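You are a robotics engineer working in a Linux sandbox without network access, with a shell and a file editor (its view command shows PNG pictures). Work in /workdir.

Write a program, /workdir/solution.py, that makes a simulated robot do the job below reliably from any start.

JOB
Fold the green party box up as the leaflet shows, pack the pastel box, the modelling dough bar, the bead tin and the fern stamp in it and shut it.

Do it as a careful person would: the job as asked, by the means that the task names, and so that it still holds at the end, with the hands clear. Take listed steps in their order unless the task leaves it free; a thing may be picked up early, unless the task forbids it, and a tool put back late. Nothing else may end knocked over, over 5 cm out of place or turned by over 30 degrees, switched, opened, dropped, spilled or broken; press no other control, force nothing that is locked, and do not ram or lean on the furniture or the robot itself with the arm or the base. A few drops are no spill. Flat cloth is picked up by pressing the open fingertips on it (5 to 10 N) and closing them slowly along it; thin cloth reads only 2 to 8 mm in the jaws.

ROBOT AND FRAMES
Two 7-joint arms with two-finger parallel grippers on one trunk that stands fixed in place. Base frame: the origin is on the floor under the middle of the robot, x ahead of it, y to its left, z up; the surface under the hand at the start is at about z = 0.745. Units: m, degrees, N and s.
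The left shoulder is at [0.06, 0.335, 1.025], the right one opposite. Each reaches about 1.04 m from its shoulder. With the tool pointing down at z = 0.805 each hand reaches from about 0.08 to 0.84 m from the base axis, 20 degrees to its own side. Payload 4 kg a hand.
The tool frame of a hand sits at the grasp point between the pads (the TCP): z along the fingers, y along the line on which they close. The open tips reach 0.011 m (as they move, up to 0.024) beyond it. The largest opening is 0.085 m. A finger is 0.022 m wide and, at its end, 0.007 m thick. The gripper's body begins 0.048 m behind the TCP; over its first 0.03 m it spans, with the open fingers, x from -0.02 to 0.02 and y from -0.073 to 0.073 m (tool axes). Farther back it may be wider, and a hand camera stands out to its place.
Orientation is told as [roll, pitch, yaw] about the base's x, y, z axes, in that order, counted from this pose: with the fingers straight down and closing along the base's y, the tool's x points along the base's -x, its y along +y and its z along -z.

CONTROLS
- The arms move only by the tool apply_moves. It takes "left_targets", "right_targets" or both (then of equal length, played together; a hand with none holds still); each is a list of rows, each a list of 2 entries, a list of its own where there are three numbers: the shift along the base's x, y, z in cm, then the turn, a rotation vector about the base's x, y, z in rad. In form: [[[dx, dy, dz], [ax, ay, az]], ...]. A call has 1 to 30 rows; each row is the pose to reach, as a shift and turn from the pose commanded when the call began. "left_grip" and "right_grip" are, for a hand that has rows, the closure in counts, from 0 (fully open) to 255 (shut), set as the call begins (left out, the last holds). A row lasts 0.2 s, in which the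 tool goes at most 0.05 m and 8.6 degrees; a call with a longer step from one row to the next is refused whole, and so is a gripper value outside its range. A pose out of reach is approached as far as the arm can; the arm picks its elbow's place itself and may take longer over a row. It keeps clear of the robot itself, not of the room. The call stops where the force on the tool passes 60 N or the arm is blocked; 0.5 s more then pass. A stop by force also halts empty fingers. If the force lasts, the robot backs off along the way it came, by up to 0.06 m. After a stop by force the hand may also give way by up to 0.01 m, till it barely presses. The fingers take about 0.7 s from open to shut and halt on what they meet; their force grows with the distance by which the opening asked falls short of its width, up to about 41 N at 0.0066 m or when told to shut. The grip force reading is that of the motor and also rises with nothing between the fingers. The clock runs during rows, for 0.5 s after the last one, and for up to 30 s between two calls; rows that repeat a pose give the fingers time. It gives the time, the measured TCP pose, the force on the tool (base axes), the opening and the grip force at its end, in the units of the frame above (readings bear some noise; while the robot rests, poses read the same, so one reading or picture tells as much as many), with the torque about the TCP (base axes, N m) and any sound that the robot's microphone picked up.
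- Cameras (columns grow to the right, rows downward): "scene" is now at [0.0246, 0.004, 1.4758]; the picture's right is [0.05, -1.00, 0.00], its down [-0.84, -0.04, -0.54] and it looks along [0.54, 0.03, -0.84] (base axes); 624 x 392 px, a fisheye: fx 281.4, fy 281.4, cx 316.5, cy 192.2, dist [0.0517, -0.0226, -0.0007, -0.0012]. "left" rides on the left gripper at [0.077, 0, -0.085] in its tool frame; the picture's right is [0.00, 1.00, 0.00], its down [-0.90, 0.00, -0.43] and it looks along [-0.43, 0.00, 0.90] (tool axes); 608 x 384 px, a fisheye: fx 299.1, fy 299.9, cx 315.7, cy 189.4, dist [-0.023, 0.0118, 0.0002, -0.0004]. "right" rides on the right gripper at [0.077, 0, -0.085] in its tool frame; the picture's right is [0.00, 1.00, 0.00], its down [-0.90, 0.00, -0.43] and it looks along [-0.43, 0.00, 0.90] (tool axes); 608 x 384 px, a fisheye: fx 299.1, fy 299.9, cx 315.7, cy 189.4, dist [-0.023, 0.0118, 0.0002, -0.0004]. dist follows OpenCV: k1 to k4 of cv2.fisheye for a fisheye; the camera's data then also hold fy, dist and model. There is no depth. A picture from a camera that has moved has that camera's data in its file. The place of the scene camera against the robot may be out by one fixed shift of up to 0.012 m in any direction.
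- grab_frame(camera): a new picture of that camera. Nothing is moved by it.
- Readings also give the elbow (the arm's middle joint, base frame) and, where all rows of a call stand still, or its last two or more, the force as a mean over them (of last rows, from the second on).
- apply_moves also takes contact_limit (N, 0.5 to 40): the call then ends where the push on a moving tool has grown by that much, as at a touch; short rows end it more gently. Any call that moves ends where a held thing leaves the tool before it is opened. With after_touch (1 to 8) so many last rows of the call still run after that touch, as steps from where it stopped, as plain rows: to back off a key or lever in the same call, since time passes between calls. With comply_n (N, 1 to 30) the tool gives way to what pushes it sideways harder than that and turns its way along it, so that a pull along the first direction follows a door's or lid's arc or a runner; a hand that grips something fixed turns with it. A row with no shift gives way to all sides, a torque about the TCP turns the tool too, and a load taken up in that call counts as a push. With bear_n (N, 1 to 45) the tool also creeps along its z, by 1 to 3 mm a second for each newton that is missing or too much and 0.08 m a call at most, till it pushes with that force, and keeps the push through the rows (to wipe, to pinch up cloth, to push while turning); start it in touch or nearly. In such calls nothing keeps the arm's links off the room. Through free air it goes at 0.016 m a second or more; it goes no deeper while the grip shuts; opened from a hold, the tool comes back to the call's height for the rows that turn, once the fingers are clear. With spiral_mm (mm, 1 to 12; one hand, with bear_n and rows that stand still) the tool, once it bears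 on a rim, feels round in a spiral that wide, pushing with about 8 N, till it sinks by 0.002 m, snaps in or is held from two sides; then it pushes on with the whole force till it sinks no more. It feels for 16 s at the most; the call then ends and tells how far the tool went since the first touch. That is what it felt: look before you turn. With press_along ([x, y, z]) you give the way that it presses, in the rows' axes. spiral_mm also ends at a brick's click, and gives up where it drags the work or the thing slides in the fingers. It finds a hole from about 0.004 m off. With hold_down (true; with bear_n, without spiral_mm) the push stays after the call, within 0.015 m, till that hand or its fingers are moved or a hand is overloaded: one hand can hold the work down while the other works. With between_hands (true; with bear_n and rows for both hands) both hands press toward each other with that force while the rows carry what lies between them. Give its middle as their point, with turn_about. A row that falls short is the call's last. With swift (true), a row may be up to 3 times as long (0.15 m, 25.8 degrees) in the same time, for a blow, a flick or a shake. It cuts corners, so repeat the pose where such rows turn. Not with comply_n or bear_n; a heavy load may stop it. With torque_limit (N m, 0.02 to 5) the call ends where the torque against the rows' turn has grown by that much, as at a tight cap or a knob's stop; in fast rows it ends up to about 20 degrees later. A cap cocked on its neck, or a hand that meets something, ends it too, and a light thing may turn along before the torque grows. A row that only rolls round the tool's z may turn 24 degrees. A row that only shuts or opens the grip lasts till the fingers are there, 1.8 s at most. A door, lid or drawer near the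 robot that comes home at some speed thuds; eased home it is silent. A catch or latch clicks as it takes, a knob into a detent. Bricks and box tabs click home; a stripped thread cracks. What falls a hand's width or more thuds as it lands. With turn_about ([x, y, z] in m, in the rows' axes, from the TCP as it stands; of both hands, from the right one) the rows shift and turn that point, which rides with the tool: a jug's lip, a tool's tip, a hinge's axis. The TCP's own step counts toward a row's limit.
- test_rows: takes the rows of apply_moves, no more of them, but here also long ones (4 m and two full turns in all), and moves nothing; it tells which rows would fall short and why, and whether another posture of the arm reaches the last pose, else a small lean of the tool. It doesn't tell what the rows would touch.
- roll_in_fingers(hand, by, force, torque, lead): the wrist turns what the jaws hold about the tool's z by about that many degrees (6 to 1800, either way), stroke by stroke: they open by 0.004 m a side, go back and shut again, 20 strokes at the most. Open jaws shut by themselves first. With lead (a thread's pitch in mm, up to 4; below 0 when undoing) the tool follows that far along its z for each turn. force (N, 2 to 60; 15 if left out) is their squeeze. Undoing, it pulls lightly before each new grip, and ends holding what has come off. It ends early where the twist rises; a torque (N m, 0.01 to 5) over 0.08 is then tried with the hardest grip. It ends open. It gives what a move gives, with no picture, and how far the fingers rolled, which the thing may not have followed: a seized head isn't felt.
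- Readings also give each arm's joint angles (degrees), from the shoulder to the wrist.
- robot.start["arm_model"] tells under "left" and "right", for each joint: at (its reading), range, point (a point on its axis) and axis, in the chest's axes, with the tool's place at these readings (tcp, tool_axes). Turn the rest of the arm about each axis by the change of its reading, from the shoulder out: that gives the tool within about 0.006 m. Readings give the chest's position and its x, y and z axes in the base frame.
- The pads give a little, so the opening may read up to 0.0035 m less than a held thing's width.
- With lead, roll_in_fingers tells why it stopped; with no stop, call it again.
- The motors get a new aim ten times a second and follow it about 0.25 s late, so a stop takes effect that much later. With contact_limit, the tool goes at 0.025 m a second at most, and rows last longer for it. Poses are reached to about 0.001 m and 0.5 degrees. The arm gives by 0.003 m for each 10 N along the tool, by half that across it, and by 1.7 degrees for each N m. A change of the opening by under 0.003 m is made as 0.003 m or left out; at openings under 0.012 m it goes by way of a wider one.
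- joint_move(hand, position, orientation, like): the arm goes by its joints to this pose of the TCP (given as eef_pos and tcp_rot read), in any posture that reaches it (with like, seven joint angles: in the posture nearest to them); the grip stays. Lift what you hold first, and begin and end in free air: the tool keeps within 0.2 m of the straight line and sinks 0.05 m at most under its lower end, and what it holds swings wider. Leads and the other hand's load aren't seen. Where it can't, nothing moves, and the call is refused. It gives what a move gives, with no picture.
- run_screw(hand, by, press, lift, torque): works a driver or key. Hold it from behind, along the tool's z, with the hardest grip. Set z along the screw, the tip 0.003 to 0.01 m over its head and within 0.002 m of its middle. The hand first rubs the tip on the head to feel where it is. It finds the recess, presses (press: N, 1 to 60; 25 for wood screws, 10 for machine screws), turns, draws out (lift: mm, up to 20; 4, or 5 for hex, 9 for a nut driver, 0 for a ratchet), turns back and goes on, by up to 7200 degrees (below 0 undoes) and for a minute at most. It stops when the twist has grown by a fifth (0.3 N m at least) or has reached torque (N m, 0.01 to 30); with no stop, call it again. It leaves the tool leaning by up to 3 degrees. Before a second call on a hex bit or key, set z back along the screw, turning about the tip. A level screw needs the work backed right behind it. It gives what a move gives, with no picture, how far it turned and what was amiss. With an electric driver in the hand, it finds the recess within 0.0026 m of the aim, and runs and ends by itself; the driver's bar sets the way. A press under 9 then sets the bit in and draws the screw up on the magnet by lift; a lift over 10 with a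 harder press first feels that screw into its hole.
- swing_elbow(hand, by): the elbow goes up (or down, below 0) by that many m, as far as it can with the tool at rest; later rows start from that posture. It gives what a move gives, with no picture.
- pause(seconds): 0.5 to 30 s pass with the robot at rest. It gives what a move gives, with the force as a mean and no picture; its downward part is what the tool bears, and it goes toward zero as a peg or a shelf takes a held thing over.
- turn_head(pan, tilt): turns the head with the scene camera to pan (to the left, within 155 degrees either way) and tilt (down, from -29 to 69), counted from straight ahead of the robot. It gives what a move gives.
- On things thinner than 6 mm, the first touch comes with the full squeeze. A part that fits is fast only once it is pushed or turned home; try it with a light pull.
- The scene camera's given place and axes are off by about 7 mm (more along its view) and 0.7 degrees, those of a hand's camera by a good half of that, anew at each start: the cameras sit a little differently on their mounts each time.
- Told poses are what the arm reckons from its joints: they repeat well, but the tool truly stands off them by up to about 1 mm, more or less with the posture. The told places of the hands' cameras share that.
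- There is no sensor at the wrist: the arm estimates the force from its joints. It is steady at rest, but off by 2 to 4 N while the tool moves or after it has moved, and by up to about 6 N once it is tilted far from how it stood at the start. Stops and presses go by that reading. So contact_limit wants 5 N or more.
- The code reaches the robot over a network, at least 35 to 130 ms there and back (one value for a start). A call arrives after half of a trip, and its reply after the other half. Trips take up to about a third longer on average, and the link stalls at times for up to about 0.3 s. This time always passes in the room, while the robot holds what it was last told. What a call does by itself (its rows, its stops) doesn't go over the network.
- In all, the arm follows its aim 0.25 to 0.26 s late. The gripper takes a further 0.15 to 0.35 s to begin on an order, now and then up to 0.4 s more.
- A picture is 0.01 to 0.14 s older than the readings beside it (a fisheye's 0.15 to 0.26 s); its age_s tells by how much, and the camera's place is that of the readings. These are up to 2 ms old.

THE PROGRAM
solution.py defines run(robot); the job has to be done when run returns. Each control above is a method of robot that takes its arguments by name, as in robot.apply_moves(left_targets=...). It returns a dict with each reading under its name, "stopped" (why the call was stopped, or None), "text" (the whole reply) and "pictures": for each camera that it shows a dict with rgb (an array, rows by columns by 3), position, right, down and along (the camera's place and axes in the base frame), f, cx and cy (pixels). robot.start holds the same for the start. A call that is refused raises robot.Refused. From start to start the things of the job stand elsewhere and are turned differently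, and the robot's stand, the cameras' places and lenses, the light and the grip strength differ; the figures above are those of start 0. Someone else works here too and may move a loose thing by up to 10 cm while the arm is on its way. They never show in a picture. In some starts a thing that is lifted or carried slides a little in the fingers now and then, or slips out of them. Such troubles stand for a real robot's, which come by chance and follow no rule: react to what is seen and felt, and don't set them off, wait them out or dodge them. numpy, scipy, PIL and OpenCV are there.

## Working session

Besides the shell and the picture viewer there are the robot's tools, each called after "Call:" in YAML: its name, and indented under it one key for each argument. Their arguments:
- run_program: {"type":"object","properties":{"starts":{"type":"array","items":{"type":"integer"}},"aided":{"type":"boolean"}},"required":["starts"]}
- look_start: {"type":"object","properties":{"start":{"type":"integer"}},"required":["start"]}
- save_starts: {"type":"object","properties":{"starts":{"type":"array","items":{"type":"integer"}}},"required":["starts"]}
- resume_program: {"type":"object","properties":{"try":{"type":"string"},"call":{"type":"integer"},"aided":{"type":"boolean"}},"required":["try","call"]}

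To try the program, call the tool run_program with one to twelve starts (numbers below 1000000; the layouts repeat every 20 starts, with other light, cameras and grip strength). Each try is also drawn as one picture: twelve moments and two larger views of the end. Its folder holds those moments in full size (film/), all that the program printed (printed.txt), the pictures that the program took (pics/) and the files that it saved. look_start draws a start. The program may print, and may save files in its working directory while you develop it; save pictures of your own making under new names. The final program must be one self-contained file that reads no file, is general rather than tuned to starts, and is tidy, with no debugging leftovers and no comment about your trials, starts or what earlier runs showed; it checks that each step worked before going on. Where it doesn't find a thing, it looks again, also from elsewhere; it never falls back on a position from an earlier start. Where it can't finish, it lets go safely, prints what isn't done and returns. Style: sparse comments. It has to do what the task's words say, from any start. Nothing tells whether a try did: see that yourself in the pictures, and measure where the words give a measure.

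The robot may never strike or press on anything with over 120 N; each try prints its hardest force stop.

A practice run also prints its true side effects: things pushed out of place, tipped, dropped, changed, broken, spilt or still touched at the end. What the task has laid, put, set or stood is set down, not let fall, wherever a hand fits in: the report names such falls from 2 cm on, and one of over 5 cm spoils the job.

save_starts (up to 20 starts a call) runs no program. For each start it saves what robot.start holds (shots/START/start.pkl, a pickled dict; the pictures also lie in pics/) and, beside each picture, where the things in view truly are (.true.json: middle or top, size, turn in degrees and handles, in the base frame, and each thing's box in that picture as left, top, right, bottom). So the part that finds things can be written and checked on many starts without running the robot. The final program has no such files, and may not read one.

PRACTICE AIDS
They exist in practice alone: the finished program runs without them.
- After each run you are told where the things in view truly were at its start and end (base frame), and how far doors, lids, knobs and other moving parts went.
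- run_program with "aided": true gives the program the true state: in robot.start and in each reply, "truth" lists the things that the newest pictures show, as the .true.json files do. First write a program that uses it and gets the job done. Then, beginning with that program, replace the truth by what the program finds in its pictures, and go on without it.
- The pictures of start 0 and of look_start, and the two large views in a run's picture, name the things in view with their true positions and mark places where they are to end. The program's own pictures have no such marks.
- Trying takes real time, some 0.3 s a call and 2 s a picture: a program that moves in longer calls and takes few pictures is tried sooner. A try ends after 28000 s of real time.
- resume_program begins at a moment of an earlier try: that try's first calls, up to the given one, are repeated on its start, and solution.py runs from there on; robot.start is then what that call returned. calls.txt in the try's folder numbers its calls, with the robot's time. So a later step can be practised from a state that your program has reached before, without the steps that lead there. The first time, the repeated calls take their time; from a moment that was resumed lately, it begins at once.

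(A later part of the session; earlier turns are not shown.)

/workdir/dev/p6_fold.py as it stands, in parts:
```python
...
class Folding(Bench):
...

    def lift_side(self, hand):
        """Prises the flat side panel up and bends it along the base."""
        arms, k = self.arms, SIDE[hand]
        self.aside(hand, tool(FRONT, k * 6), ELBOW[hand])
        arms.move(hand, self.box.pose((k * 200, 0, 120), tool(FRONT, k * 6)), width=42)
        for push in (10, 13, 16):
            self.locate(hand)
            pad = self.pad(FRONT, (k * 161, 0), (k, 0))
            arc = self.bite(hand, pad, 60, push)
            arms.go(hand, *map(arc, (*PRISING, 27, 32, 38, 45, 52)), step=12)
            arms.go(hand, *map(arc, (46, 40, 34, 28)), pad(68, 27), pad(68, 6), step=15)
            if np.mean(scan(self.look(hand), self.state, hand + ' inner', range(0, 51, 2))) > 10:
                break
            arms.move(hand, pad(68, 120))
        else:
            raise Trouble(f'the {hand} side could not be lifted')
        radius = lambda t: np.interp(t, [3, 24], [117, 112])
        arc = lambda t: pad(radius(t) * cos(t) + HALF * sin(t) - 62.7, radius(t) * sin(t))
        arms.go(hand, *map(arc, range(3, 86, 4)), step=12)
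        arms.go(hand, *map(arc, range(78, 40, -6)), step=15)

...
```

Call:
run_program:
  starts: [8,12,14,15,16,17,18,19]
  aided: true

```text
start 8: the program ran to its end; ended at 621 s after 354 calls; force stops 0; side effects: none; picture: runs/066_start8/film.png
truly, at the start (base frame, m): green party box middle [0.525, 0.24, 0.746], turned -97.0 degrees; pastel box middle [0.553, -0.14, 0.762], turned 81.0 degrees; green party box inside top [0.529, 0.239, 0.748], turned -97.0 degrees; modelling dough bar middle [0.568, -0.051, 0.763], turned 74.0 degrees; bead tin middle [0.643, -0.162, 0.762], turned 73.0 degrees; fern stamp middle [0.662, -0.071, 0.763], turned 84.0 degrees; party favours board middle [0.615, -0.11, 0.749], turned 78.0 degrees; green party box right inner wall middle [0.501, 0.048, 0.746], turned to 0.0 degrees (shut 90.0, open 0.0); green party box front wall middle [0.435, 0.251, 0.746], turned to 0.0 degrees (shut 90.0, open 0.0); green party box left front ear middle [0.451, 0.372, 0.746], turned to -0.0 degrees (shut 90.0, open 0.0); green party box right wall top middle [0.505, 0.08, 0.746], turned to 0.0 degrees (shut 90.0, open 0.0); green party box left outer wall middle [0.541, 0.367, 0.746], turned to 0.0 degrees (shut 90.0, open 0.0); green party box left wall top middle [0.545, 0.4, 0.746], turned to 0.0 degrees (shut 90.0, open 0.0); green party box right front ear middle [0.421, 0.13, 0.746], turned to -0.0 degrees (shut 90.0, open 0.0); green party box back wall middle [0.615, 0.229, 0.746], turned to -0.0 degrees (shut 90.0, open 0.0); green party box right outer wall middle [0.509, 0.113, 0.746], turned to 0.0 degrees (shut 90.0, open 0.0)
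truly, at the end (base frame, m): green party box middle [0.513, 0.226, 0.746], turned -89.0 degrees; pastel box middle [0.553, -0.14, 0.762], turned 81.0 degrees; green party box inside top [0.517, 0.226, 0.748], turned -89.0 degrees; modelling dough bar middle [0.568, -0.051, 0.763], turned 74.0 degrees; bead tin middle [0.643, -0.162, 0.762], turned 73.0 degrees; fern stamp middle [0.662, -0.071, 0.763], turned 84.0 degrees; green party box left inner wall middle [0.509, 0.418, 0.752], turned to 11.6 degrees (shut 90.0, open 0.0)
truly, parts that move: green party box right inner wall turns from 90 (shut) to 0 (open) degrees: 0 at the start, 0 to 0.3 on the way, 0.2 at the end; green party box front wall turns from 90 (shut) to 0 (open) degrees: 0 at the start, 0 to 151.7 on the way, 91 at the end; green party box left front ear turns from 90 (shut) to 0 (open) degrees: -0 at the start, -47.9 to 161.2 on the way, 78.3 at the end; green party box right wall top turns from 90 (shut) to 0 (open) degrees: 0 at the start, -0.3 to 0 on the way, -0.3 at the end; green party box left outer wall turns from 90 (shut) to 0 (open) degrees: 0 at the start, -0.1 to 6.6 on the way, 0 at the end; green party box left wall top turns from 90 (shut) to 0 (open) degrees: 0 at the start, -1.7 to 14.6 on the way, 0.1 at the end; green party box right front ear turns from 90 (shut) to 0 (open) degrees: -0 at the start, -47.9 to 159.8 on the way, 81.6 at the end; green party box back wall turns from 90 (shut) to 0 (open) degrees: -0 at the start, -0 to 148 on the way, 88.3 at the end
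Stopped: the tabs of the left wall did not click home. Not done: fold the tray, pack the favours, shut the lid.

start 12: the program ran to its end; ended at 558 s after 312 calls; force stops 1, the hardest at 60 N; side effects: none; picture: runs/066_start12/film.png
truly, at the start (base frame, m): green party box middle [0.413, 0.293, 0.746], turned 1.0 degrees; pastel box middle [0.531, -0.136, 0.762], turned -169.0 degrees; green party box inside top [0.413, 0.297, 0.748], turned 1.0 degrees; modelling dough bar middle [0.442, -0.153, 0.763], turned -176.0 degrees; bead tin middle [0.52, -0.044, 0.762], turned -177.0 degrees; fern stamp middle [0.428, -0.058, 0.763], turned -166.0 degrees; green party box right wall top middle [0.574, 0.295, 0.746], turned to 0.0 degrees (shut 90.0, open 0.0); green party box right back ear middle [0.534, 0.384, 0.746], turned to 0.0 degrees (shut 90.0, open 0.0); green party box right outer wall middle [0.541, 0.295, 0.746], turned to 0.0 degrees (shut 90.0, open 0.0); green party box right inner wall middle [0.606, 0.296, 0.746], turned to 0.0 degrees (shut 90.0, open 0.0); party favours board middle [0.481, -0.088, 0.749], turned -172.0 degrees; green party box right lid wing middle [0.519, 0.476, 0.746], turned to 0.0 degrees (shut 90.0, open 0.0); green party box right front ear middle [0.537, 0.205, 0.746], turned to -0.0 degrees (shut 90.0, open 0.0); green party box back wall middle [0.412, 0.384, 0.746], turned to -0.0 degrees (shut 90.0, open 0.0); party box leaflet middle [0.827, 0.334, 0.878], turned -86.0 degrees; green party box lid middle [0.41, 0.473, 0.746], turned to 0.0 degrees (shut 90.0, open 0.0)
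truly, at the end (base frame, m): green party box middle [0.411, 0.257, 0.746], turned -99.0 degrees; pastel box middle [0.531, -0.136, 0.762], turned -169.0 degrees; green party box inside top [0.415, 0.256, 0.748], turned -99.0 degrees; modelling dough bar middle [0.442, -0.153, 0.763], turned -176.0 degrees; bead tin middle [0.52, -0.044, 0.762], turned -177.0 degrees; fern stamp middle [0.428, -0.058, 0.763], turned -166.0 degrees; green party box left inner wall middle [0.439, 0.446, 0.756], turned to 16.2 degrees (shut 90.0, open 0.0); green party box left lid wing middle [0.492, 0.355, 0.867], turned to 0.3 degrees (shut 90.0, open 0.0); green party box left front ear middle [0.392, 0.359, 0.775], turned to 82.3 degrees (shut 90.0, open 0.0); green party box left wall top middle [0.435, 0.416, 0.747], turned to 2.2 degrees (shut 90.0, open 0.0); green party box left outer wall middle [0.43, 0.383, 0.747], turned to 0.0 degrees (shut 90.0, open 0.0); green party box tuck flap middle [0.478, 0.247, 0.951], turned to 0.9 degrees (shut 90.0, open 0.0); green party box left back ear middle [0.461, 0.349, 0.776], turned to 82.2 degrees (shut 90.0, open 0.0)
truly, parts that move: green party box right wall top turns from 90 (shut) to 0 (open) degrees: 0 at the start, -0.4 to 1.3 on the way, -0.3 at the end; green party box right back ear turns from 90 (shut) to 0 (open) degrees: 0 at the start, -30.8 to 159.4 on the way, 83.6 at the end; green party box right outer wall turns from 90 (shut) to 0 (open) degrees: 0 at the start, -0.1 to 0.5 on the way, 0.1 at the end; green party box right inner wall turns from 90 (shut) to 0 (open) degrees: 0 at the start, 0 to 0.3 on the way, 0.3 at the end; green party box right lid wing turns from 90 (shut) to 0 (open) degrees: 0 at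 the start, 0 to 0.4 on the way, 0.4 at the end; green party box right front ear turns from 90 (shut) to 0 (open) degrees: -0 at the start, -42 to 160.1 on the way, 82.3 at the end; green party box back wall turns from 90 (shut) to 0 (open) degrees: -0 at the start, -0 to 148.8 on the way, 87.8 at the end; green party box lid turns from 90 (shut) to 0 (open) degrees: 0 at the start, -0.6 to 8.8 on the way, 0.6 at the end
Stopped: the left side could not be lifted. Not done: fold the tray, pack the favours, shut the lid.

start 14: the program ran to its end; ended at 935 s after 560 calls; force stops 0; side effects: none; picture: runs/066_start14/film.png
truly, at the start (base frame, m): green party box middle [0.389, 0.16, 0.746], turned -105.0 degrees; pastel box middle [0.598, -0.128, 0.762], turned -114.0 degrees; green party box inside top [0.393, 0.159, 0.748], turned -105.0 degrees; modelling dough bar middle [0.56, -0.21, 0.763], turned -121.0 degrees; bead tin middle [0.516, -0.084, 0.762], turned -122.0 degrees; fern stamp middle [0.475, -0.167, 0.763], turned -111.0 degrees; green party box left back ear middle [0.506, 0.255, 0.746], turned to 0.0 degrees (shut 90.0, open 0.0); green party box left outer wall middle [0.421, 0.283, 0.746], turned to 0.0 degrees (shut 90.0, open 0.0); green party box left wall top middle [0.429, 0.315, 0.746], turned to 0.0 degrees (shut 90.0, open 0.0); green party box back wall middle [0.477, 0.137, 0.746], turned to -0.0 degrees (shut 90.0, open 0.0); green party box left lid wing middle [0.592, 0.219, 0.746], turned to 0.0 degrees (shut 90.0, open 0.0); green party box left inner wall middle [0.437, 0.347, 0.746], turned to 0.0 degrees (shut 90.0, open 0.0); green party box lid middle [0.563, 0.114, 0.746], turned to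 0.0 degrees (shut 90.0, open 0.0); green party box left front ear middle [0.333, 0.301, 0.746], turned to -0.0 degrees (shut 90.0, open 0.0); party favours board middle [0.53, -0.141, 0.749], turned -117.0 degrees; green party box front wall middle [0.301, 0.182, 0.746], turned to 0.0 degrees (shut 90.0, open 0.0)
truly, at the end (base frame, m): green party box middle [0.432, 0.169, 0.746], turned -91.0 degrees; pastel box middle [0.452, 0.21, 0.756], turned 0.0 degrees; green party box inside top [0.436, 0.169, 0.748], turned -91.0 degrees; modelling dough bar middle [0.401, 0.134, 0.757], turned -91.0 degrees; bead tin middle [0.456, 0.136, 0.756], turned -89.0 degrees; fern stamp middle [0.397, 0.213, 0.757], turned -90.0 degrees
truly, parts that move: green party box left back ear turns from 90 (shut) to 0 (open) degrees: 0 at the start, -15.1 to 159.6 on the way, 89.5 at the end; green party box left outer wall turns from 90 (shut) to 0 (open) degrees: 0 at the start, -0.1 to 90.6 on the way, 89.5 at the end; green party box left wall top turns from 90 (shut) to 0 (open) degrees: 0 at the start, -0.4 to 98.5 on the way, 93.6 at the end; green party box back wall turns from 90 (shut) to 0 (open) degrees: -0 at the start, -0 to 149.2 on the way, 91.1 at the end; green party box left lid wing turns from 90 (shut) to 0 (open) degrees: 0 at the start, 0 to 172 on the way, 103.2 at the end; green party box left inner wall turns from 90 (shut) to 0 (open) degrees: 0 at the start, -0.1 to 110 on the way, 85.7 at the end; green party box lid turns from 90 (shut) to 0 (open) degrees: 0 at the start, -4.5 to 91.1 on the way, 91.1 at the end; green party box left front ear turns from 90 (shut) to 0 (open) degrees: -0 at the start, -41.1 to 161.6 on the way, 89.5 at the end
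The box is folded, packed and shut.

start 15: the program ran to its end; ended at 521 s after 286 calls; force stops 0; side effects: none; picture: runs/066_start15/film.png
truly, at the start (base frame, m): green party box middle [0.41, 0.113, 0.746], turned -151.0 degrees; pastel box middle [0.534, -0.346, 0.762], turned -161.0 degrees; green party box inside top [0.412, 0.11, 0.748], turned -151.0 degrees; modelling dough bar middle [0.449, -0.374, 0.763], turned -168.0 degrees; bead tin middle [0.512, -0.256, 0.762], turned -169.0 degrees; fern stamp middle [0.422, -0.282, 0.763], turned -158.0 degrees; green party box back wall middle [0.454, 0.034, 0.746], turned to -0.0 degrees (shut 90.0, open 0.0); green party box left back ear middle [0.56, 0.095, 0.746], turned to 0.0 degrees (shut 90.0, open 0.0); green party box left outer wall middle [0.521, 0.176, 0.746], turned to 0.0 degrees (shut 90.0, open 0.0); party favours board middle [0.479, -0.305, 0.749], turned -164.0 degrees; green party box lid middle [0.498, -0.044, 0.746], turned to 0.0 degrees (shut 90.0, open 0.0); green party box front wall middle [0.365, 0.192, 0.746], turned to 0.0 degrees (shut 90.0, open 0.0); green party box left wall top middle [0.55, 0.192, 0.746], turned to 0.0 degrees (shut 90.0, open 0.0); green party box right back ear middle [0.347, -0.025, 0.746], turned to 0.0 degrees (shut 90.0, open 0.0); green party box right outer wall middle [0.298, 0.051, 0.746], turned to 0.0 degrees (shut 90.0, open 0.0); green party box left lid wing middle [0.594, 0.008, 0.746], turned to 0.0 degrees (shut 90.0, open 0.0)
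truly, at the end (base frame, m): green party box middle [0.409, 0.194, 0.746], turned -100.0 degrees; pastel box middle [0.534, -0.346, 0.762], turned -161.0 degrees; green party box inside top [0.413, 0.193, 0.748], turned -100.0 degrees; modelling dough bar middle [0.449, -0.374, 0.763], turned -168.0 degrees; bead tin middle [0.512, -0.256, 0.762], turned -169.0 degrees; fern stamp middle [0.422, -0.282, 0.763], turned -158.0 degrees; green party box left inner wall middle [0.444, 0.382, 0.756], turned to 18.5 degrees (shut 90.0, open 0.0); green party box left lid wing middle [0.493, 0.289, 0.867], turned to 0.4 degrees (shut 90.0, open 0.0); green party box left wall top middle [0.438, 0.352, 0.747], turned to 0.8 degrees (shut 90.0, open 0.0); green party box left front ear middle [0.393, 0.297, 0.774], turned to 82.0 degrees (shut 90.0, open 0.0)
truly, parts that move: green party box back wall turns from 90 (shut) to 0 (open) degrees: -0 at the start, -0 to 148.5 on the way, 88 at the end; green party box left back ear turns from 90 (shut) to 0 (open) degrees: 0 at the start, -13.7 to 161.3 on the way, 82.7 at the end; green party box left outer wall turns from 90 (shut) to 0 (open) degrees: 0 at the start, -0.1 to 4.6 on the way, 0 at the end; green party box lid turns from 90 (shut) to 0 (open) degrees: 0 at the start, -0.4 to 9.1 on the way, 0.6 at the end; green party box front wall turns from 90 (shut) to 0 (open) degrees: 0 at the start, 0 to 153.8 on the way, 90.5 at the end; green party box left wall top turns from 90 (shut) to 0 (open) degrees: 0 at the start, -2.5 to 13.2 on the way, 0.8 at the end; green party box right back ear turns from 90 (shut) to 0 (open) degrees: 0 at the start, -29.6 to 159.6 on the way, 81.9 at the end; green party box right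 outer wall turns from 90 (shut) to 0 (open) degrees: 0 at the start, 0 to 0.6 on the way, 0 at the end
Stopped: the left side could not be lifted. Not done: fold the tray, pack the favours, shut the lid.

start 16: the program ran to its end; ended at 627 s after 356 calls; force stops 0; side effects: none; picture: runs/066_start16/film.png
truly, at the start (base frame, m): green party box middle [0.521, 0.26, 0.746], turned -128.0 degrees; pastel box middle [0.542, -0.228, 0.762], turned -172.0 degrees; green party box inside top [0.524, 0.257, 0.748], turned -128.0 degrees; modelling dough bar middle [0.452, -0.24, 0.763], turned -179.0 degrees; bead tin middle [0.536, -0.136, 0.762], turned -180.0 degrees; fern stamp middle [0.444, -0.144, 0.763], turned -169.0 degrees; green party box right outer wall middle [0.443, 0.158, 0.746], turned to -0.0 degrees (shut 90.0, open 0.0); green party box right wall top middle [0.423, 0.132, 0.746], turned to -0.0 degrees (shut 90.0, open 0.0); green party box right inner wall middle [0.403, 0.107, 0.746], turned to 0.0 degrees (shut 90.0, open 0.0); party favours board middle [0.495, -0.177, 0.749], turned -175.0 degrees; green party box right front ear middle [0.375, 0.217, 0.746], turned to 0.0 degrees (shut 90.0, open 0.0); green party box right back ear middle [0.518, 0.108, 0.746], turned to 0.0 degrees (shut 90.0, open 0.0); green party box front wall middle [0.449, 0.315, 0.746], turned to 0.0 degrees (shut 90.0, open 0.0); green party box back wall middle [0.593, 0.204, 0.746], turned to -0.0 degrees (shut 90.0, open 0.0); green party box right lid wing middle [0.599, 0.063, 0.746], turned to 0.0 degrees (shut 90.0, open 0.0); green party box lid middle [0.664, 0.15, 0.746], turned to 0.0 degrees (shut 90.0, open 0.0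)
truly, at the end (base frame, m): green party box middle [0.511, 0.189, 0.746], turned -75.0 degrees; pastel box middle [0.542, -0.228, 0.762], turned -172.0 degrees; green party box inside top [0.515, 0.19, 0.748], turned -75.0 degrees; modelling dough bar middle [0.452, -0.24, 0.763], turned -179.0 degrees; bead tin middle [0.536, -0.136, 0.762], turned -180.0 degrees; fern stamp middle [0.444, -0.144, 0.763], turned -169.0 degrees; green party box left inner wall middle [0.462, 0.376, 0.753], turned to 12.0 degrees (shut 90.0, open 0.0); green party box left lid wing middle [0.546, 0.311, 0.867], turned to 0.3 degrees (shut 90.0, open 0.0)
truly, parts that move: green party box right outer wall turns from 90 (shut) to 0 (open) degrees: -0 at the start, -0.1 to 0.6 on the way, 0 at the end; green party box right wall top turns from 90 (shut) to 0 (open) degrees: -0 at the start, -0.3 to -0 on the way, -0.3 at the end; green party box right inner wall turns from 90 (shut) to 0 (open) degrees: 0 at the start, 0 to 0.3 on the way, 0.3 at the end; green party box right front ear turns from 90 (shut) to 0 (open) degrees: 0 at the start, -45.9 to 160.1 on the way, 81.8 at the end; green party box right back ear turns from 90 (shut) to 0 (open) degrees: 0 at the start, -28.2 to 160 on the way, 82.3 at the end; green party box front wall turns from 90 (shut) to 0 (open) degrees: 0 at the start, 0 to 151.1 on the way, 90.6 at the end; green party box back wall turns from 90 (shut) to 0 (open) degrees: -0 at the start, -0 to 148.1 on the way, 88.2 at the end; green party box right lid wing turns from 90 (shut) to 0 (open) degrees: 0 at the start, 0 to 0.4 on the way, 0.4 at the end
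Stopped: the tabs of the left wall did not click home. Not done: fold the tray, pack the favours, shut the lid.

start 17: the program ran to its end; ended at 961 s after 556 calls; force stops 0; side effects: none; picture: runs/066_start17/film.png
truly, at the start (base frame, m): green party box middle [0.392, 0.129, 0.746], turned -85.0 degrees; pastel box middle [0.507, -0.208, 0.762], turned -103.0 degrees; green party box inside top [0.396, 0.13, 0.748], turned -85.0 degrees; modelling dough bar middle [0.485, -0.296, 0.763], turned -110.0 degrees; bead tin middle [0.418, -0.18, 0.762], turned -111.0 degrees; fern stamp middle [0.392, -0.269, 0.763], turned -100.0 degrees; party favours board middle [0.442, -0.234, 0.749], turned -106.0 degrees; green party box back wall middle [0.483, 0.138, 0.746], turned to -0.0 degrees (shut 90.0, open 0.0); green party box right back ear middle [0.493, 0.016, 0.746], turned to 0.0 degrees (shut 90.0, open 0.0); green party box left back ear middle [0.47, 0.259, 0.746], turned to 0.0 degrees (shut 90.0, open 0.0); green party box lid middle [0.572, 0.146, 0.746], turned to 0.0 degrees (shut 90.0, open 0.0); green party box right outer wall middle [0.404, 0.002, 0.746], turned to 0.0 degrees (shut 90.0, open 0.0); green party box left outer wall middle [0.38, 0.257, 0.746], turned to 0.0 degrees (shut 90.0, open 0.0); green party box front wall middle [0.302, 0.121, 0.746], turned to 0.0 degrees (shut 90.0, open 0.0); green party box right wall top middle [0.407, -0.031, 0.746], turned to 0.0 degrees (shut 90.0, open 0.0); green party box left wall top middle [0.377, 0.289, 0.746], turned to 0.0 degrees (shut 90.0, open 0.0)
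truly, at the end (base frame, m): green party box middle [0.418, 0.193, 0.746], turned -99.0 degrees; pastel box middle [0.447, 0.228, 0.756], turned 171.0 degrees; green party box inside top [0.422, 0.193, 0.748], turned -99.0 degrees; modelling dough bar middle [0.382, 0.163, 0.757], turned -98.0 degrees; bead tin middle [0.436, 0.155, 0.756], turned -98.0 degrees; fern stamp middle [0.388, 0.24, 0.757], turned -98.0 degrees; green party box left wall top middle [0.432, 0.287, 0.805], turned to 92.5 degrees (shut 90.0, open 0.0)
truly, parts that move: green party box back wall turns from 90 (shut) to 0 (open) degrees: -0 at the start, -0 to 148.8 on the way, 91.2 at the end; green party box right back ear turns from 90 (shut) to 0 (open) degrees: 0 at the start, -30.8 to 159.7 on the way, 89.5 at the end; green party box left back ear turns from 90 (shut) to 0 (open) degrees: 0 at the start, -14.1 to 161.5 on the way, 89.5 at the end; green party box lid turns from 90 (shut) to 0 (open) degrees: 0 at the start, -4.7 to 90.9 on the way, 90.9 at the end; green party box right outer wall turns from 90 (shut) to 0 (open) degrees: 0 at the start, -0.1 to 90.5 on the way, 89.5 at the end; green party box left outer wall turns from 90 (shut) to 0 (open) degrees: 0 at the start, -0.1 to 90.8 on the way, 89.5 at the end; green party box front wall turns from 90 (shut) to 0 (open) degrees: 0 at the start, -0.4 to 148.9 on the way, 89.1 at the end; green party box right wall top turns from 90 (shut) to 0 (open) degrees: 0 at the start, -0.4 to 98.5 on the way, 88.7 at the end
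The box is folded, packed and shut.

start 18: the program ran to its end; ended at 959 s after 562 calls; force stops 0; side effects: none; picture: runs/066_start18/film.png
truly, at the start (base frame, m): green party box middle [0.466, 0.207, 0.746], turned -107.0 degrees; pastel box middle [0.543, -0.355, 0.762], turned 162.0 degrees; green party box inside top [0.47, 0.205, 0.748], turned -107.0 degrees; modelling dough bar middle [0.458, -0.326, 0.763], turned 155.0 degrees; bead tin middle [0.579, -0.27, 0.762], turned 154.0 degrees; fern stamp middle [0.492, -0.236, 0.763], turned 165.0 degrees; party favours board middle [0.523, -0.289, 0.749], turned 159.0 degrees; green party box back wall middle [0.553, 0.179, 0.746], turned to -0.0 degrees (shut 90.0, open 0.0); green party box right back ear middle [0.515, 0.063, 0.746], turned to 0.0 degrees (shut 90.0, open 0.0); green party box right outer wall middle [0.428, 0.084, 0.746], turned to 0.0 degrees (shut 90.0, open 0.0); green party box lid middle [0.638, 0.153, 0.746], turned to 0.0 degrees (shut 90.0, open 0.0); green party box left back ear middle [0.588, 0.297, 0.746], turned to 0.0 degrees (shut 90.0, open 0.0); green party box front wall middle [0.38, 0.234, 0.746], turned to 0.0 degrees (shut 90.0, open 0.0); green party box right wall top middle [0.418, 0.053, 0.746], turned to 0.0 degrees (shut 90.0, open 0.0); green party box right lid wing middle [0.607, 0.049, 0.746], turned to 0.0 degrees (shut 90.0, open 0.0); green party box left outer wall middle [0.504, 0.329, 0.746], turned to 0.0 degrees (shut 90.0, open 0.0)
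truly, at the end (base frame, m): green party box middle [0.433, 0.168, 0.746], turned -91.0 degrees; pastel box middle [0.456, 0.207, 0.756], turned 180.0 degrees; green party box inside top [0.437, 0.168, 0.748], turned -91.0 degrees; modelling dough bar middle [0.404, 0.135, 0.757], turned -91.0 degrees; bead tin middle [0.457, 0.135, 0.756], turned 90.0 degrees; fern stamp middle [0.399, 0.211, 0.757], turned -90.0 degrees
truly, parts that move: green party box back wall turns from 90 (shut) to 0 (open) degrees: -0 at the start, -0 to 148.6 on the way, 91 at the end; green party box right back ear turns from 90 (shut) to 0 (open) degrees: 0 at the start, -30.3 to 160.4 on the way, 89.5 at the end; green party box right outer wall turns from 90 (shut) to 0 (open) degrees: 0 at the start, -0.1 to 90.4 on the way, 89.5 at the end; green party box lid turns from 90 (shut) to 0 (open) degrees: 0 at the start, -4.8 to 91.1 on the way, 91.1 at the end; green party box left back ear turns from 90 (shut) to 0 (open) degrees: 0 at the start, -13.8 to 161.4 on the way, 89.5 at the end; green party box front wall turns from 90 (shut) to 0 (open) degrees: 0 at the start, 0 to 151.2 on the way, 89.4 at the end; green party box right wall top turns from 90 (shut) to 0 (open) degrees: 0 at the start, -0.3 to 98.3 on the way, 87.7 at the end; green party box right lid wing turns from 90 (shut) to 0 (open) degrees: 0 at the start, 0 to 172 on the way, 97.9 at the end
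The box is folded, packed and shut.

start 19: the program ran to its end; ended at 1025 s after 577 calls; force stops 0; side effects: none; picture: runs/066_start19/film.png
truly, at the start (base frame, m): green party box middle [0.453, 0.192, 0.746], turned -84.0 degrees; pastel box middle [0.511, -0.138, 0.762], turned -13.0 degrees; green party box inside top [0.457, 0.193, 0.748], turned -84.0 degrees; modelling dough bar middle [0.599, -0.16, 0.763], turned -20.0 degrees; bead tin middle [0.483, -0.226, 0.762], turned -21.0 degrees; fern stamp middle [0.572, -0.252, 0.763], turned -10.0 degrees; green party box right back ear middle [0.555, 0.08, 0.746], turned to 0.0 degrees (shut 90.0, open 0.0); green party box back wall middle [0.543, 0.202, 0.746], turned to -0.0 degrees (shut 90.0, open 0.0); green party box right outer wall middle [0.467, 0.065, 0.746], turned to 0.0 degrees (shut 90.0, open 0.0); green party box right wall top middle [0.471, 0.032, 0.746], turned to 0.0 degrees (shut 90.0, open 0.0); green party box right lid wing middle [0.645, 0.104, 0.746], turned to 0.0 degrees (shut 90.0, open 0.0); green party box lid middle [0.632, 0.212, 0.746], turned to -0.0 degrees (shut 90.0, open 0.0); green party box right inner wall middle [0.474, 0.0, 0.746], turned to 0.0 degrees (shut 90.0, open 0.0); green party box right front ear middle [0.377, 0.061, 0.746], turned to -0.0 degrees (shut 90.0, open 0.0); green party box front wall middle [0.363, 0.182, 0.746], turned to 0.0 degrees (shut 90.0, open 0.0); green party box left back ear middle [0.528, 0.324, 0.746], turned to 0.0 degrees (shut 90.0, open 0.0)
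truly, at the end (base frame, m): green party box middle [0.444, 0.194, 0.746], turned -88.0 degrees; pastel box middle [0.466, 0.235, 0.756], turned 2.0 degrees; green party box inside top [0.448, 0.194, 0.748], turned -88.0 degrees; modelling dough bar middle [0.415, 0.159, 0.757], turned 92.0 degrees; bead tin middle [0.468, 0.162, 0.756], turned 93.0 degrees; fern stamp middle [0.406, 0.237, 0.757], turned -88.0 degrees; green party box left wall top middle [0.441, 0.289, 0.805], turned to 92.6 degrees (shut 90.0, open 0.0)
truly, parts that move: green party box right back ear turns from 90 (shut) to 0 (open) degrees: 0 at the start, -35.9 to 159.8 on the way, 89.5 at the end; green party box back wall turns from 90 (shut) to 0 (open) degrees: -0 at the start, -0 to 150 on the way, 91 at the end; green party box right outer wall turns from 90 (shut) to 0 (open) degrees: 0 at the start, -0.1 to 90.4 on the way, 89.5 at the end; green party box right wall top turns from 90 (shut) to 0 (open) degrees: 0 at the start, -0.3 to 98.3 on the way, 87.6 at the end; green party box right lid wing turns from 90 (shut) to 0 (open) degrees: 0 at the start, 0 to 172 on the way, 98.2 at the end; green party box lid turns from 90 (shut) to 0 (open) degrees: -0 at the start, -5.1 to 91.2 on the way, 91.1 at the end; green party box right inner wall turns from 90 (shut) to 0 (open) degrees: 0 at the start, 0 to 110.4 on the way, 91.7 at the end; green party box right front ear turns from 90 (shut) to 0 (open) degrees: -0 at the start, -35.8 to 160.3 on the way, 89.5 at the end
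The box is folded, packed and shut.
```

```bash
cd /workdir; for s in 8 12 15 16 14; do echo == $s; grep -E "lift_side|hold_base|scan (left|right) inner|LOCATE left" runs/066_start$s/log.txt | awk '/hold_base/{on=1} on' | grep -v -E "aside" | awk '/press/{p=$0;next}{if(p)print p; p=""; print}' | sed 's/lift_side//' | cut -c1-165 | head -36; done
```

```text
== 8
228 hold_base>press R (38 1 4) F(2 -2 28) w0 d(-2,0,-0.6)   
233 SETTLE [''] L tip u -216..-201 v -42..-25 z 133..142 dq [ -1  22 -31   1  28  22 212]
234  L (-200 -0 122) F(2 1 2) w42 d(-2,0,-0.6)   
237 LOCATE left 0.94 [513.4 238.4 -88.5] d(-1,-1,-0.4) sd [0.2 0.3 0.1] lid=1 lbe=83 lfe=85 rbe=85 rfe=85 | 
238 >bite L (-206 -1 12) F(1 -0 4) w42 d(-1,-1,-0.4)   
239 >bite L (-207 0 3) F(-0 -0 6) w42 d(-1,-1,-0.4)   
240 >bite L (-207 0 3) F(-0 0 6) w42 d(-1,-1,-0.4)   
241 >bite L (-200 0 3) F(-9 1 7) w44 d(-1,-1,-0.4)   
242  L (-178 -0 49) F(-6 1 5) w43 d(-1,-1,-0.4) li=37 lt=15  
243  L (-208 -0 7) F(1 -1 1) w42 d(-1,-1,-0.4) li=15 lt=2  
245  scan left inner (0.0, 18.0) ['left'] 
246  L (-208 -1 123) F(2 1 2) w42 d(-1,-1,-0.4)   
249 LOCATE left 0.84 [513.8 238.3 -88.5] d(-1,-2,-0.4) sd [0.2 0.3 0.1] lid=0 lbe=83 lfe=85 rbe=85 rfe=85 | 
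250 >bite L (-206 -1 12) F(2 -1 1) w42 d(-1,-2,-0.4)   
251 >bite L (-207 0 3) F(0 1 5) w42 d(-1,-2,-0.4) li=7 lt=-2  
252 >bite L (-207 0 3) F(1 1 5) w42 d(-1,-2,-0.4)   
253 >bite L (-198 0 3) F(-9 2 4) w44 d(-1,-2,-0.4) li=9  
254 >bite L (-199 0 3) F(-12 3 4) w43 d(-1,-2,-0.4)   
256  L (-171 1 45) F(-0 1 1) w41 d(11,-1,-0.4) li=30 lo=7 lt=10  
257  L (-208 1 8) F(1 2 3) w41 d(11,-1,-0.4) li=12 lo=0 lt=0  
259  scan left inner (28.0, 34.0) ['left'] 
261  L (-93 1 114) F(1 -1 2) w41 d(11,-1,-0.4)   
262  L (-161 0 77) F(3 2 2) w41 d(11,-1,-0.4)   
== 12
252 SETTLE ['hold_base'] R tip u 194..200 v -35..-23 z 132..141 dq [ 23  -1   2 -17  -9  34  21]
258 hold_base>press R (38 1 4) F(3 1 26) w0 d(-0,2,-0.5)    stops so far: 1, the hardest at 60 N
263 SETTLE [''] L tip u -217..-204 v -38..-27 z 135..142 dq [ -1  21 -27   2  24  20 213]
264  L (-200 -0 122) F(-1 0 2) w42 d(-1,1,-0.5)    stops so far: 1, the hardest at 60 N
267 LOCATE left 0.93 [411.9 259.5 -98.3] d(-0,-0,-0.4) sd [0.2 0.3 0.1] front=86 lid=3 lbe=82 lfe=85 rbe=85 rfe=85 | 
268 >bite L (-207 0 12) F(-0 -0 3) w42 d(-0,-0,-0.4)    stops so far: 1, the hardest at 60 N
269 >bite L (-208 -0 3) F(-0 1 7) w42 d(-0,-0,-0.4)    stops so far: 1, the hardest at 60 N
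270 >bite L (-208 -0 3) F(-0 2 6) w42 d(-0,-0,-0.4)    stops so far: 1, the hardest at 60 N
271 >bite L (-199 0 3) F(-10 -0 3) w44 d(-0,-0,-0.4)    stops so far: 1, the hardest at 60 N
272  L (-177 0 49) F(-7 1 6) w43 d(-0,-0,-0.4) li=35 lt=16   stops so far: 1, the hardest at 60 N
273  L (-208 -0 8) F(-1 1 1) w42 d(-0,-0,-0.4) li=14 lt=3   stops so far: 1, the hardest at 60 N
275  scan left inner (0.0, 18.0) ['left'] 
276  L (-209 0 123) F(-0 1 -2) w42 d(-0,-0,-0.4)    stops so far: 1, the hardest at 60 N
279 LOCATE left 0.85 [412.2 259.4 -98.4] d(-1,-0,-0.3) sd [0.2 0.3 0.1] front=86 lid=2 lbe=82 lfe=85 rbe=85 rfe=85 | 
280 >bite L (-207 0 12) F(-1 2 1) w42 d(-1,-0,-0.3)    stops so far: 1, the hardest at 60 N
281 >bite L (-208 -0 3) F(-0 1 7) w42 d(-1,-0,-0.3) li=7 lt=0   stops so far: 1, the hardest at 60 N
282 >bite L (-208 -0 3) F(-0 1 7) w42 d(-1,-0,-0.3)    stops so far: 1, the hardest at 60 N
283 >bite L (-197 1 3) F(-9 3 4) w44 d(-1,-0,-0.3) li=10   stops so far: 1, the hardest at 60 N
284 >bite L (-197 1 3) F(-13 2 5) w44 d(-1,-0,-0.3)    stops so far: 1, the hardest at 60 N
285  L (-173 0 45) F(-4 4 1) w43 d(-1,-0,-0.3) li=41 lt=16   stops so far: 1, the hardest at 60 N
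286  L (-207 -1 8) F(-1 2 2) w42 d(-1,-0,-0.3) li=16 lt=2   stops so far: 1, the hardest at 60 N
288  scan left inner (0.0, 18.0) ['left'] 
289  L (-209 -0 122) F(-1 2 -0) w42 d(-1,-0,-0.3)    stops so far: 1, the hardest at 60 N
292 LOCATE left 0.84 [412.  259.6 -98.4] d(-0,-0,-0.3) sd [0.2 0.3 0.1] lid=2 lbe=83 lfe=85 rbe=84 rfe=85 | 
293 >bite L (-207 -0 12) F(-2 1 1) w42 d(-0,-0,-0.3)    stops so far: 1, the hardest at 60 N
294 >bite L (-208 0 3) F(-1 0 6) w42 d(-0,-0,-0.3) li=7 lt=0   stops so far: 1, the hardest at 60 N
295 >bite L (-208 0 3) F(-1 0 5) w42 d(-0,-0,-0.3)    stops so far: 1, the hardest at 60 N
296 >bite L (-196 -0 3) F(-13 1 2) w44 d(-0,-0,-0.3) li=12   stops so far: 1, the hardest at 60 N
297 >bite L (-196 -0 4) F(-19 2 3) w44 d(-0,-0,-0.3)    stops so far: 1, the hardest at 60 N
298  L (-171 -0 43) F(-5 1 3) w43 d(-0,-0,-0.3) li=42 lt=16   stops so far: 1, the hardest at 60 N
299  L (-208 -0 8) F(-2 -0 2) w42 d(-0,-0,-0.3) li=16 lt=2   stops so far: 1, the hardest at 60 N
301  scan left inner (2.0, 18.0) ['left'] 
302  L (-208 -1 123) F(-1 2 -0) w42 d(-0,-0,-0.3)    stops so far: 1, the hardest at 60 N
== 15
226 SETTLE ['hold_base'] R tip u 194..197 v -33..-23 z 131..141 dq [ 24  -6   6 -15 -12  27  20]
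232 hold_base>press R (38 0 6) F(2 -1 26) w0 d(-2,1,-0.0)   
237 SETTLE [''] L tip u -218..-205 v -40..-27 z 137..143 dq [  0  22 -26   2  24  21 212]
238  L (-200 -0 122) F(-2 0 -1) w42 d(-2,1,-0.1)   
241 LOCATE left 0.89 [ 408.1  196.4 -100.7] d(-1,2,0.2) sd [0.2 0.3 0.1] front=85 lid=3 lbe=82 lfe=85 rbe=84 rfe=85 | 
242 >bite L (-207 -1 12) F(-1 0 -1) w42 d(-1,2,0.2)   
243 >bite L (-207 -0 3) F(0 -1 5) w42 d(-1,2,0.2)   
244 >bite L (-207 -0 3) F(0 -1 5) w42 d(-1,2,0.2)   
245 >bite L (-200 -0 2) F(-10 2 -0) w44 d(-1,2,0.2)   
246  L (-177 -0 49) F(-7 1 5) w44 d(-1,2,0.2) li=39 lt=13  
247  L (-208 -1 8) F(-1 1 -1) w42 d(-1,2,0.2) li=16 lt=1  
249  scan left inner (0.0, 20.0) ['left'] 
250  L (-208 -0 122) F(1 1 -0) w42 d(-1,2,0.2)   
253 LOCATE left 0.78 [ 409.3  196.1 -100.8] d(-1,1,0.2) sd [0.2 0.3 0.1] front=84 lid=2 lbe=82 lfe=85 rbe=83 rfe=85 | 
254 >bite L (-208 -1 12) F(-0 1 -1) w42 d(-1,1,0.2)   
255 >bite L (-207 -0 3) F(-1 0 4) w42 d(-1,1,0.2) li=9 lt=-2  
256 >bite L (-207 -0 3) F(-1 0 4) w42 d(-1,1,0.2)   
257 >bite L (-198 -0 3) F(-12 0 1) w44 d(-1,1,0.2) li=11  
258 >bite L (-198 -0 3) F(-13 2 1) w44 d(-1,1,0.2)   
259  L (-172 -1 45) F(-5 0 0) w43 d(-1,1,0.2) li=42 lo=3 lt=13  
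260  L (-208 -1 7) F(-0 0 -1) w42 d(-1,1,0.2) li=18 lo=0 lt=1  
262  scan left inner (0.0, 18.0) ['left'] 
263  L (-209 -0 123) F(0 0 -0) w42 d(-1,1,0.2)   
266 LOCATE left 0.78 [ 409.2  195.9 -100.7] d(-1,1,0.1) sd [0.2 0.3 0.1] front=85 lid=1 lbe=81 lfe=85 rbe=82 rfe=85 | 
267 >bite L (-207 -1 12) F(1 0 1) w42 d(-1,1,0.1)   
268 >bite L (-208 -0 3) F(-1 0 4) w42 d(-1,1,0.1) li=9 lt=-2  
269 >bite L (-208 -0 3) F(-1 0 4) w42 d(-1,1,0.1)   
270 >bite L (-198 -0 3) F(-13 0 2) w44 d(-1,1,0.1) li=12  
271 >bite L (-197 -0 3) F(-16 0 3) w44 d(-1,1,0.1)   
272  L (-171 -1 44) F(-3 -0 1) w43 d(-1,1,0.1) li=42 lo=5 lt=13  
273  L (-208 -1 8) F(-0 2 -0) w42 d(-1,1,0.1) li=19 lo=0 lt=1  
275  scan left inner (2.0, 18.0) ['left'] 
276  L (-209 -1 122) F(-0 -1 -1) w42 d(-1,1,0.1)   
== 16
230 hold_base>press R (38 -0 4) F(2 -2 24) w0 d(-0,0,-0.5)   
235 SETTLE [''] L tip u -213..-204 v -40..-23 z 137..143 dq [  4  22 -24   0  24  24 211]
236  L (-201 -0 122) F(-1 -0 0) w42 d(-1,0,-0.5)   
239 LOCATE left 0.89 [507.9 200.4 -75.4] d(-1,-1,-0.0) sd [0.2 0.3 0.1] lid=2 lbe=85 lfe=85 rbe=85 rfe=85 | 
240 >bite L (-207 0 11) F(-1 -1 0) w42 d(-1,-1,-0.1)   
241 >bite L (-207 -0 3) F(-1 -1 5) w42 d(-1,-1,-0.1)   
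242 >bite L (-207 -0 3) F(-1 -1 3) w42 d(-1,-1,-0.1)   
243 >bite L (-199 0 3) F(-9 1 3) w44 d(-1,-1,-0.1)   
244  L (-177 0 48) F(-8 -2 5) w43 d(0,-0,-0.1) li=37 lt=14  
245  L (-209 -0 9) F(-0 0 -1) w42 d(0,-0,-0.1) li=15 lt=2  
247  scan left inner (0.0, 18.0) ['left'] 
248  L (-209 0 122) F(-0 -0 -1) w42 d(0,-0,-0.0)   
251 LOCATE left 0.83 [507.6 200.7 -75.3] d(1,0,-0.1) sd [0.2 0.3 0.1] lid=2 lfe=85 rbe=84 rfe=85 | 
252 >bite L (-207 -0 12) F(0 -1 0) w42 d(1,0,-0.2)   
253 >bite L (-207 0 3) F(1 -1 5) w42 d(1,0,-0.2) li=7 lt=-1  
254 >bite L (-207 0 3) F(1 -1 5) w42 d(1,0,-0.2)   
255 >bite L (-197 1 3) F(-8 0 2) w44 d(1,0,-0.2) li=10  
256 >bite L (-197 1 3) F(-12 0 2) w44 d(1,0,-0.2)   
258  L (-171 0 44) F(-2 -1 0) w42 d(10,1,0.3) li=28 lo=8 lt=10  
259  L (-207 -0 8) F(-1 -2 1) w42 d(11,1,0.3) li=12 lo=0 lt=0  
261  scan left inner (26.0, 30.0) ['left'] 
263  L (-92 0 113) F(-0 0 -1) w42 d(11,1,0.3)   
264  L (-161 -0 77) F(1 -0 -0) w42 d(10,1,0.3)   
== 14
224 SETTLE ['hold_base'] R tip u 200..202 v -35..-29 z 129..141 dq [21 -5  2 -9  8 27  4]
230 hold_base>press R (38 -0 5) F(2 1 27) w0 d(-1,2,-0.4)   
235 SETTLE [''] L tip u -218..-205 v -39..-25 z 136..143 dq [  1  22 -26   1  24  22 211]
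236  L (-200 0 122) F(-0 -2 2) w42 d(-1,2,-0.4)   
239 LOCATE left 0.88 [436.6 230.  -90.6] d(0,2,0.6) sd [0.2 0.2 0.1] front=84 lid=2 lbe=82 lfe=85 rbe=83 rfe=85 | 
240 >bite L (-206 -0 11) F(1 0 1) w42 d(0,2,0.6)   
241 >bite L (-207 0 3) F(2 -0 6) w42 d(0,2,0.6)   
242 >bite L (-207 0 3) F(2 -0 5) w42 d(0,2,0.6)   
243 >bite L (-199 0 3) F(-7 1 2) w44 d(0,2,0.6)   
244  L (-177 1 48) F(-8 -2 6) w44 d(0,2,0.6) li=36 lt=14  
245  L (-208 0 8) F(1 -1 1) w42 d(0,2,0.6) li=14 lt=2  
247  scan left inner (6.0, 18.0) ['left'] 
249  L (-92 -0 113) F(-0 -2 2) w42 d(0,2,0.6) B=86 F=87 lfe=86 li=28 lo=65 lt=11  
250  L (-162 -0 77) F(3 0 1) w42 d(0,2,0.6) lfe=83 li=17 lo=35 lt=4  
289 hold_base>press L (-37 2 4) F(2 -2 27) w0 d(0,2,0.6)   
292  R (200 -0 121) F(-1 -0 3) w42 d(0,2,0.6)   
296 >bite R (207 -1 12) F(2 1 1) w42 d(-1,2,-0.5)   
297 >bite R (207 -0 3) F(1 1 6) w42 d(-1,2,-0.5)   
298 >bite R (207 -0 3) F(1 1 6) w42 d(-1,2,-0.5)   
299 >bite R (198 0 3) F(10 -1 8) w43 d(-1,2,-0.5)   
300  R (178 0 47) F(9 1 7) w43 d(-2,2,-0.5) ri=34 rt=14  
301  R (208 -1 7) F(-1 1 1) w42 d(-2,2,-0.5) ri=13 rt=1  
303  scan right inner (6.0, 18.0) ['right'] 
305  R (92 -1 113) F(3 -0 2) w42 d(-2,2,-0.5) ri=27 rt=11  
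306  R (162 -0 77) F(0 1 3) w42 d(-2,2,-0.5) ri=16 rt=3  
359 LOCATE left 0.93 [438.  230.6 -90.4] d(-0,2,-0.0) sd [0.3 0.2 0.2] front=85 lid=1 | 
481 LOCATE left 0.93 [428.1 173.3 -90.5] d(1,1,0.5) sd [0.2 0.2 0.2] lid=-1 | 
```

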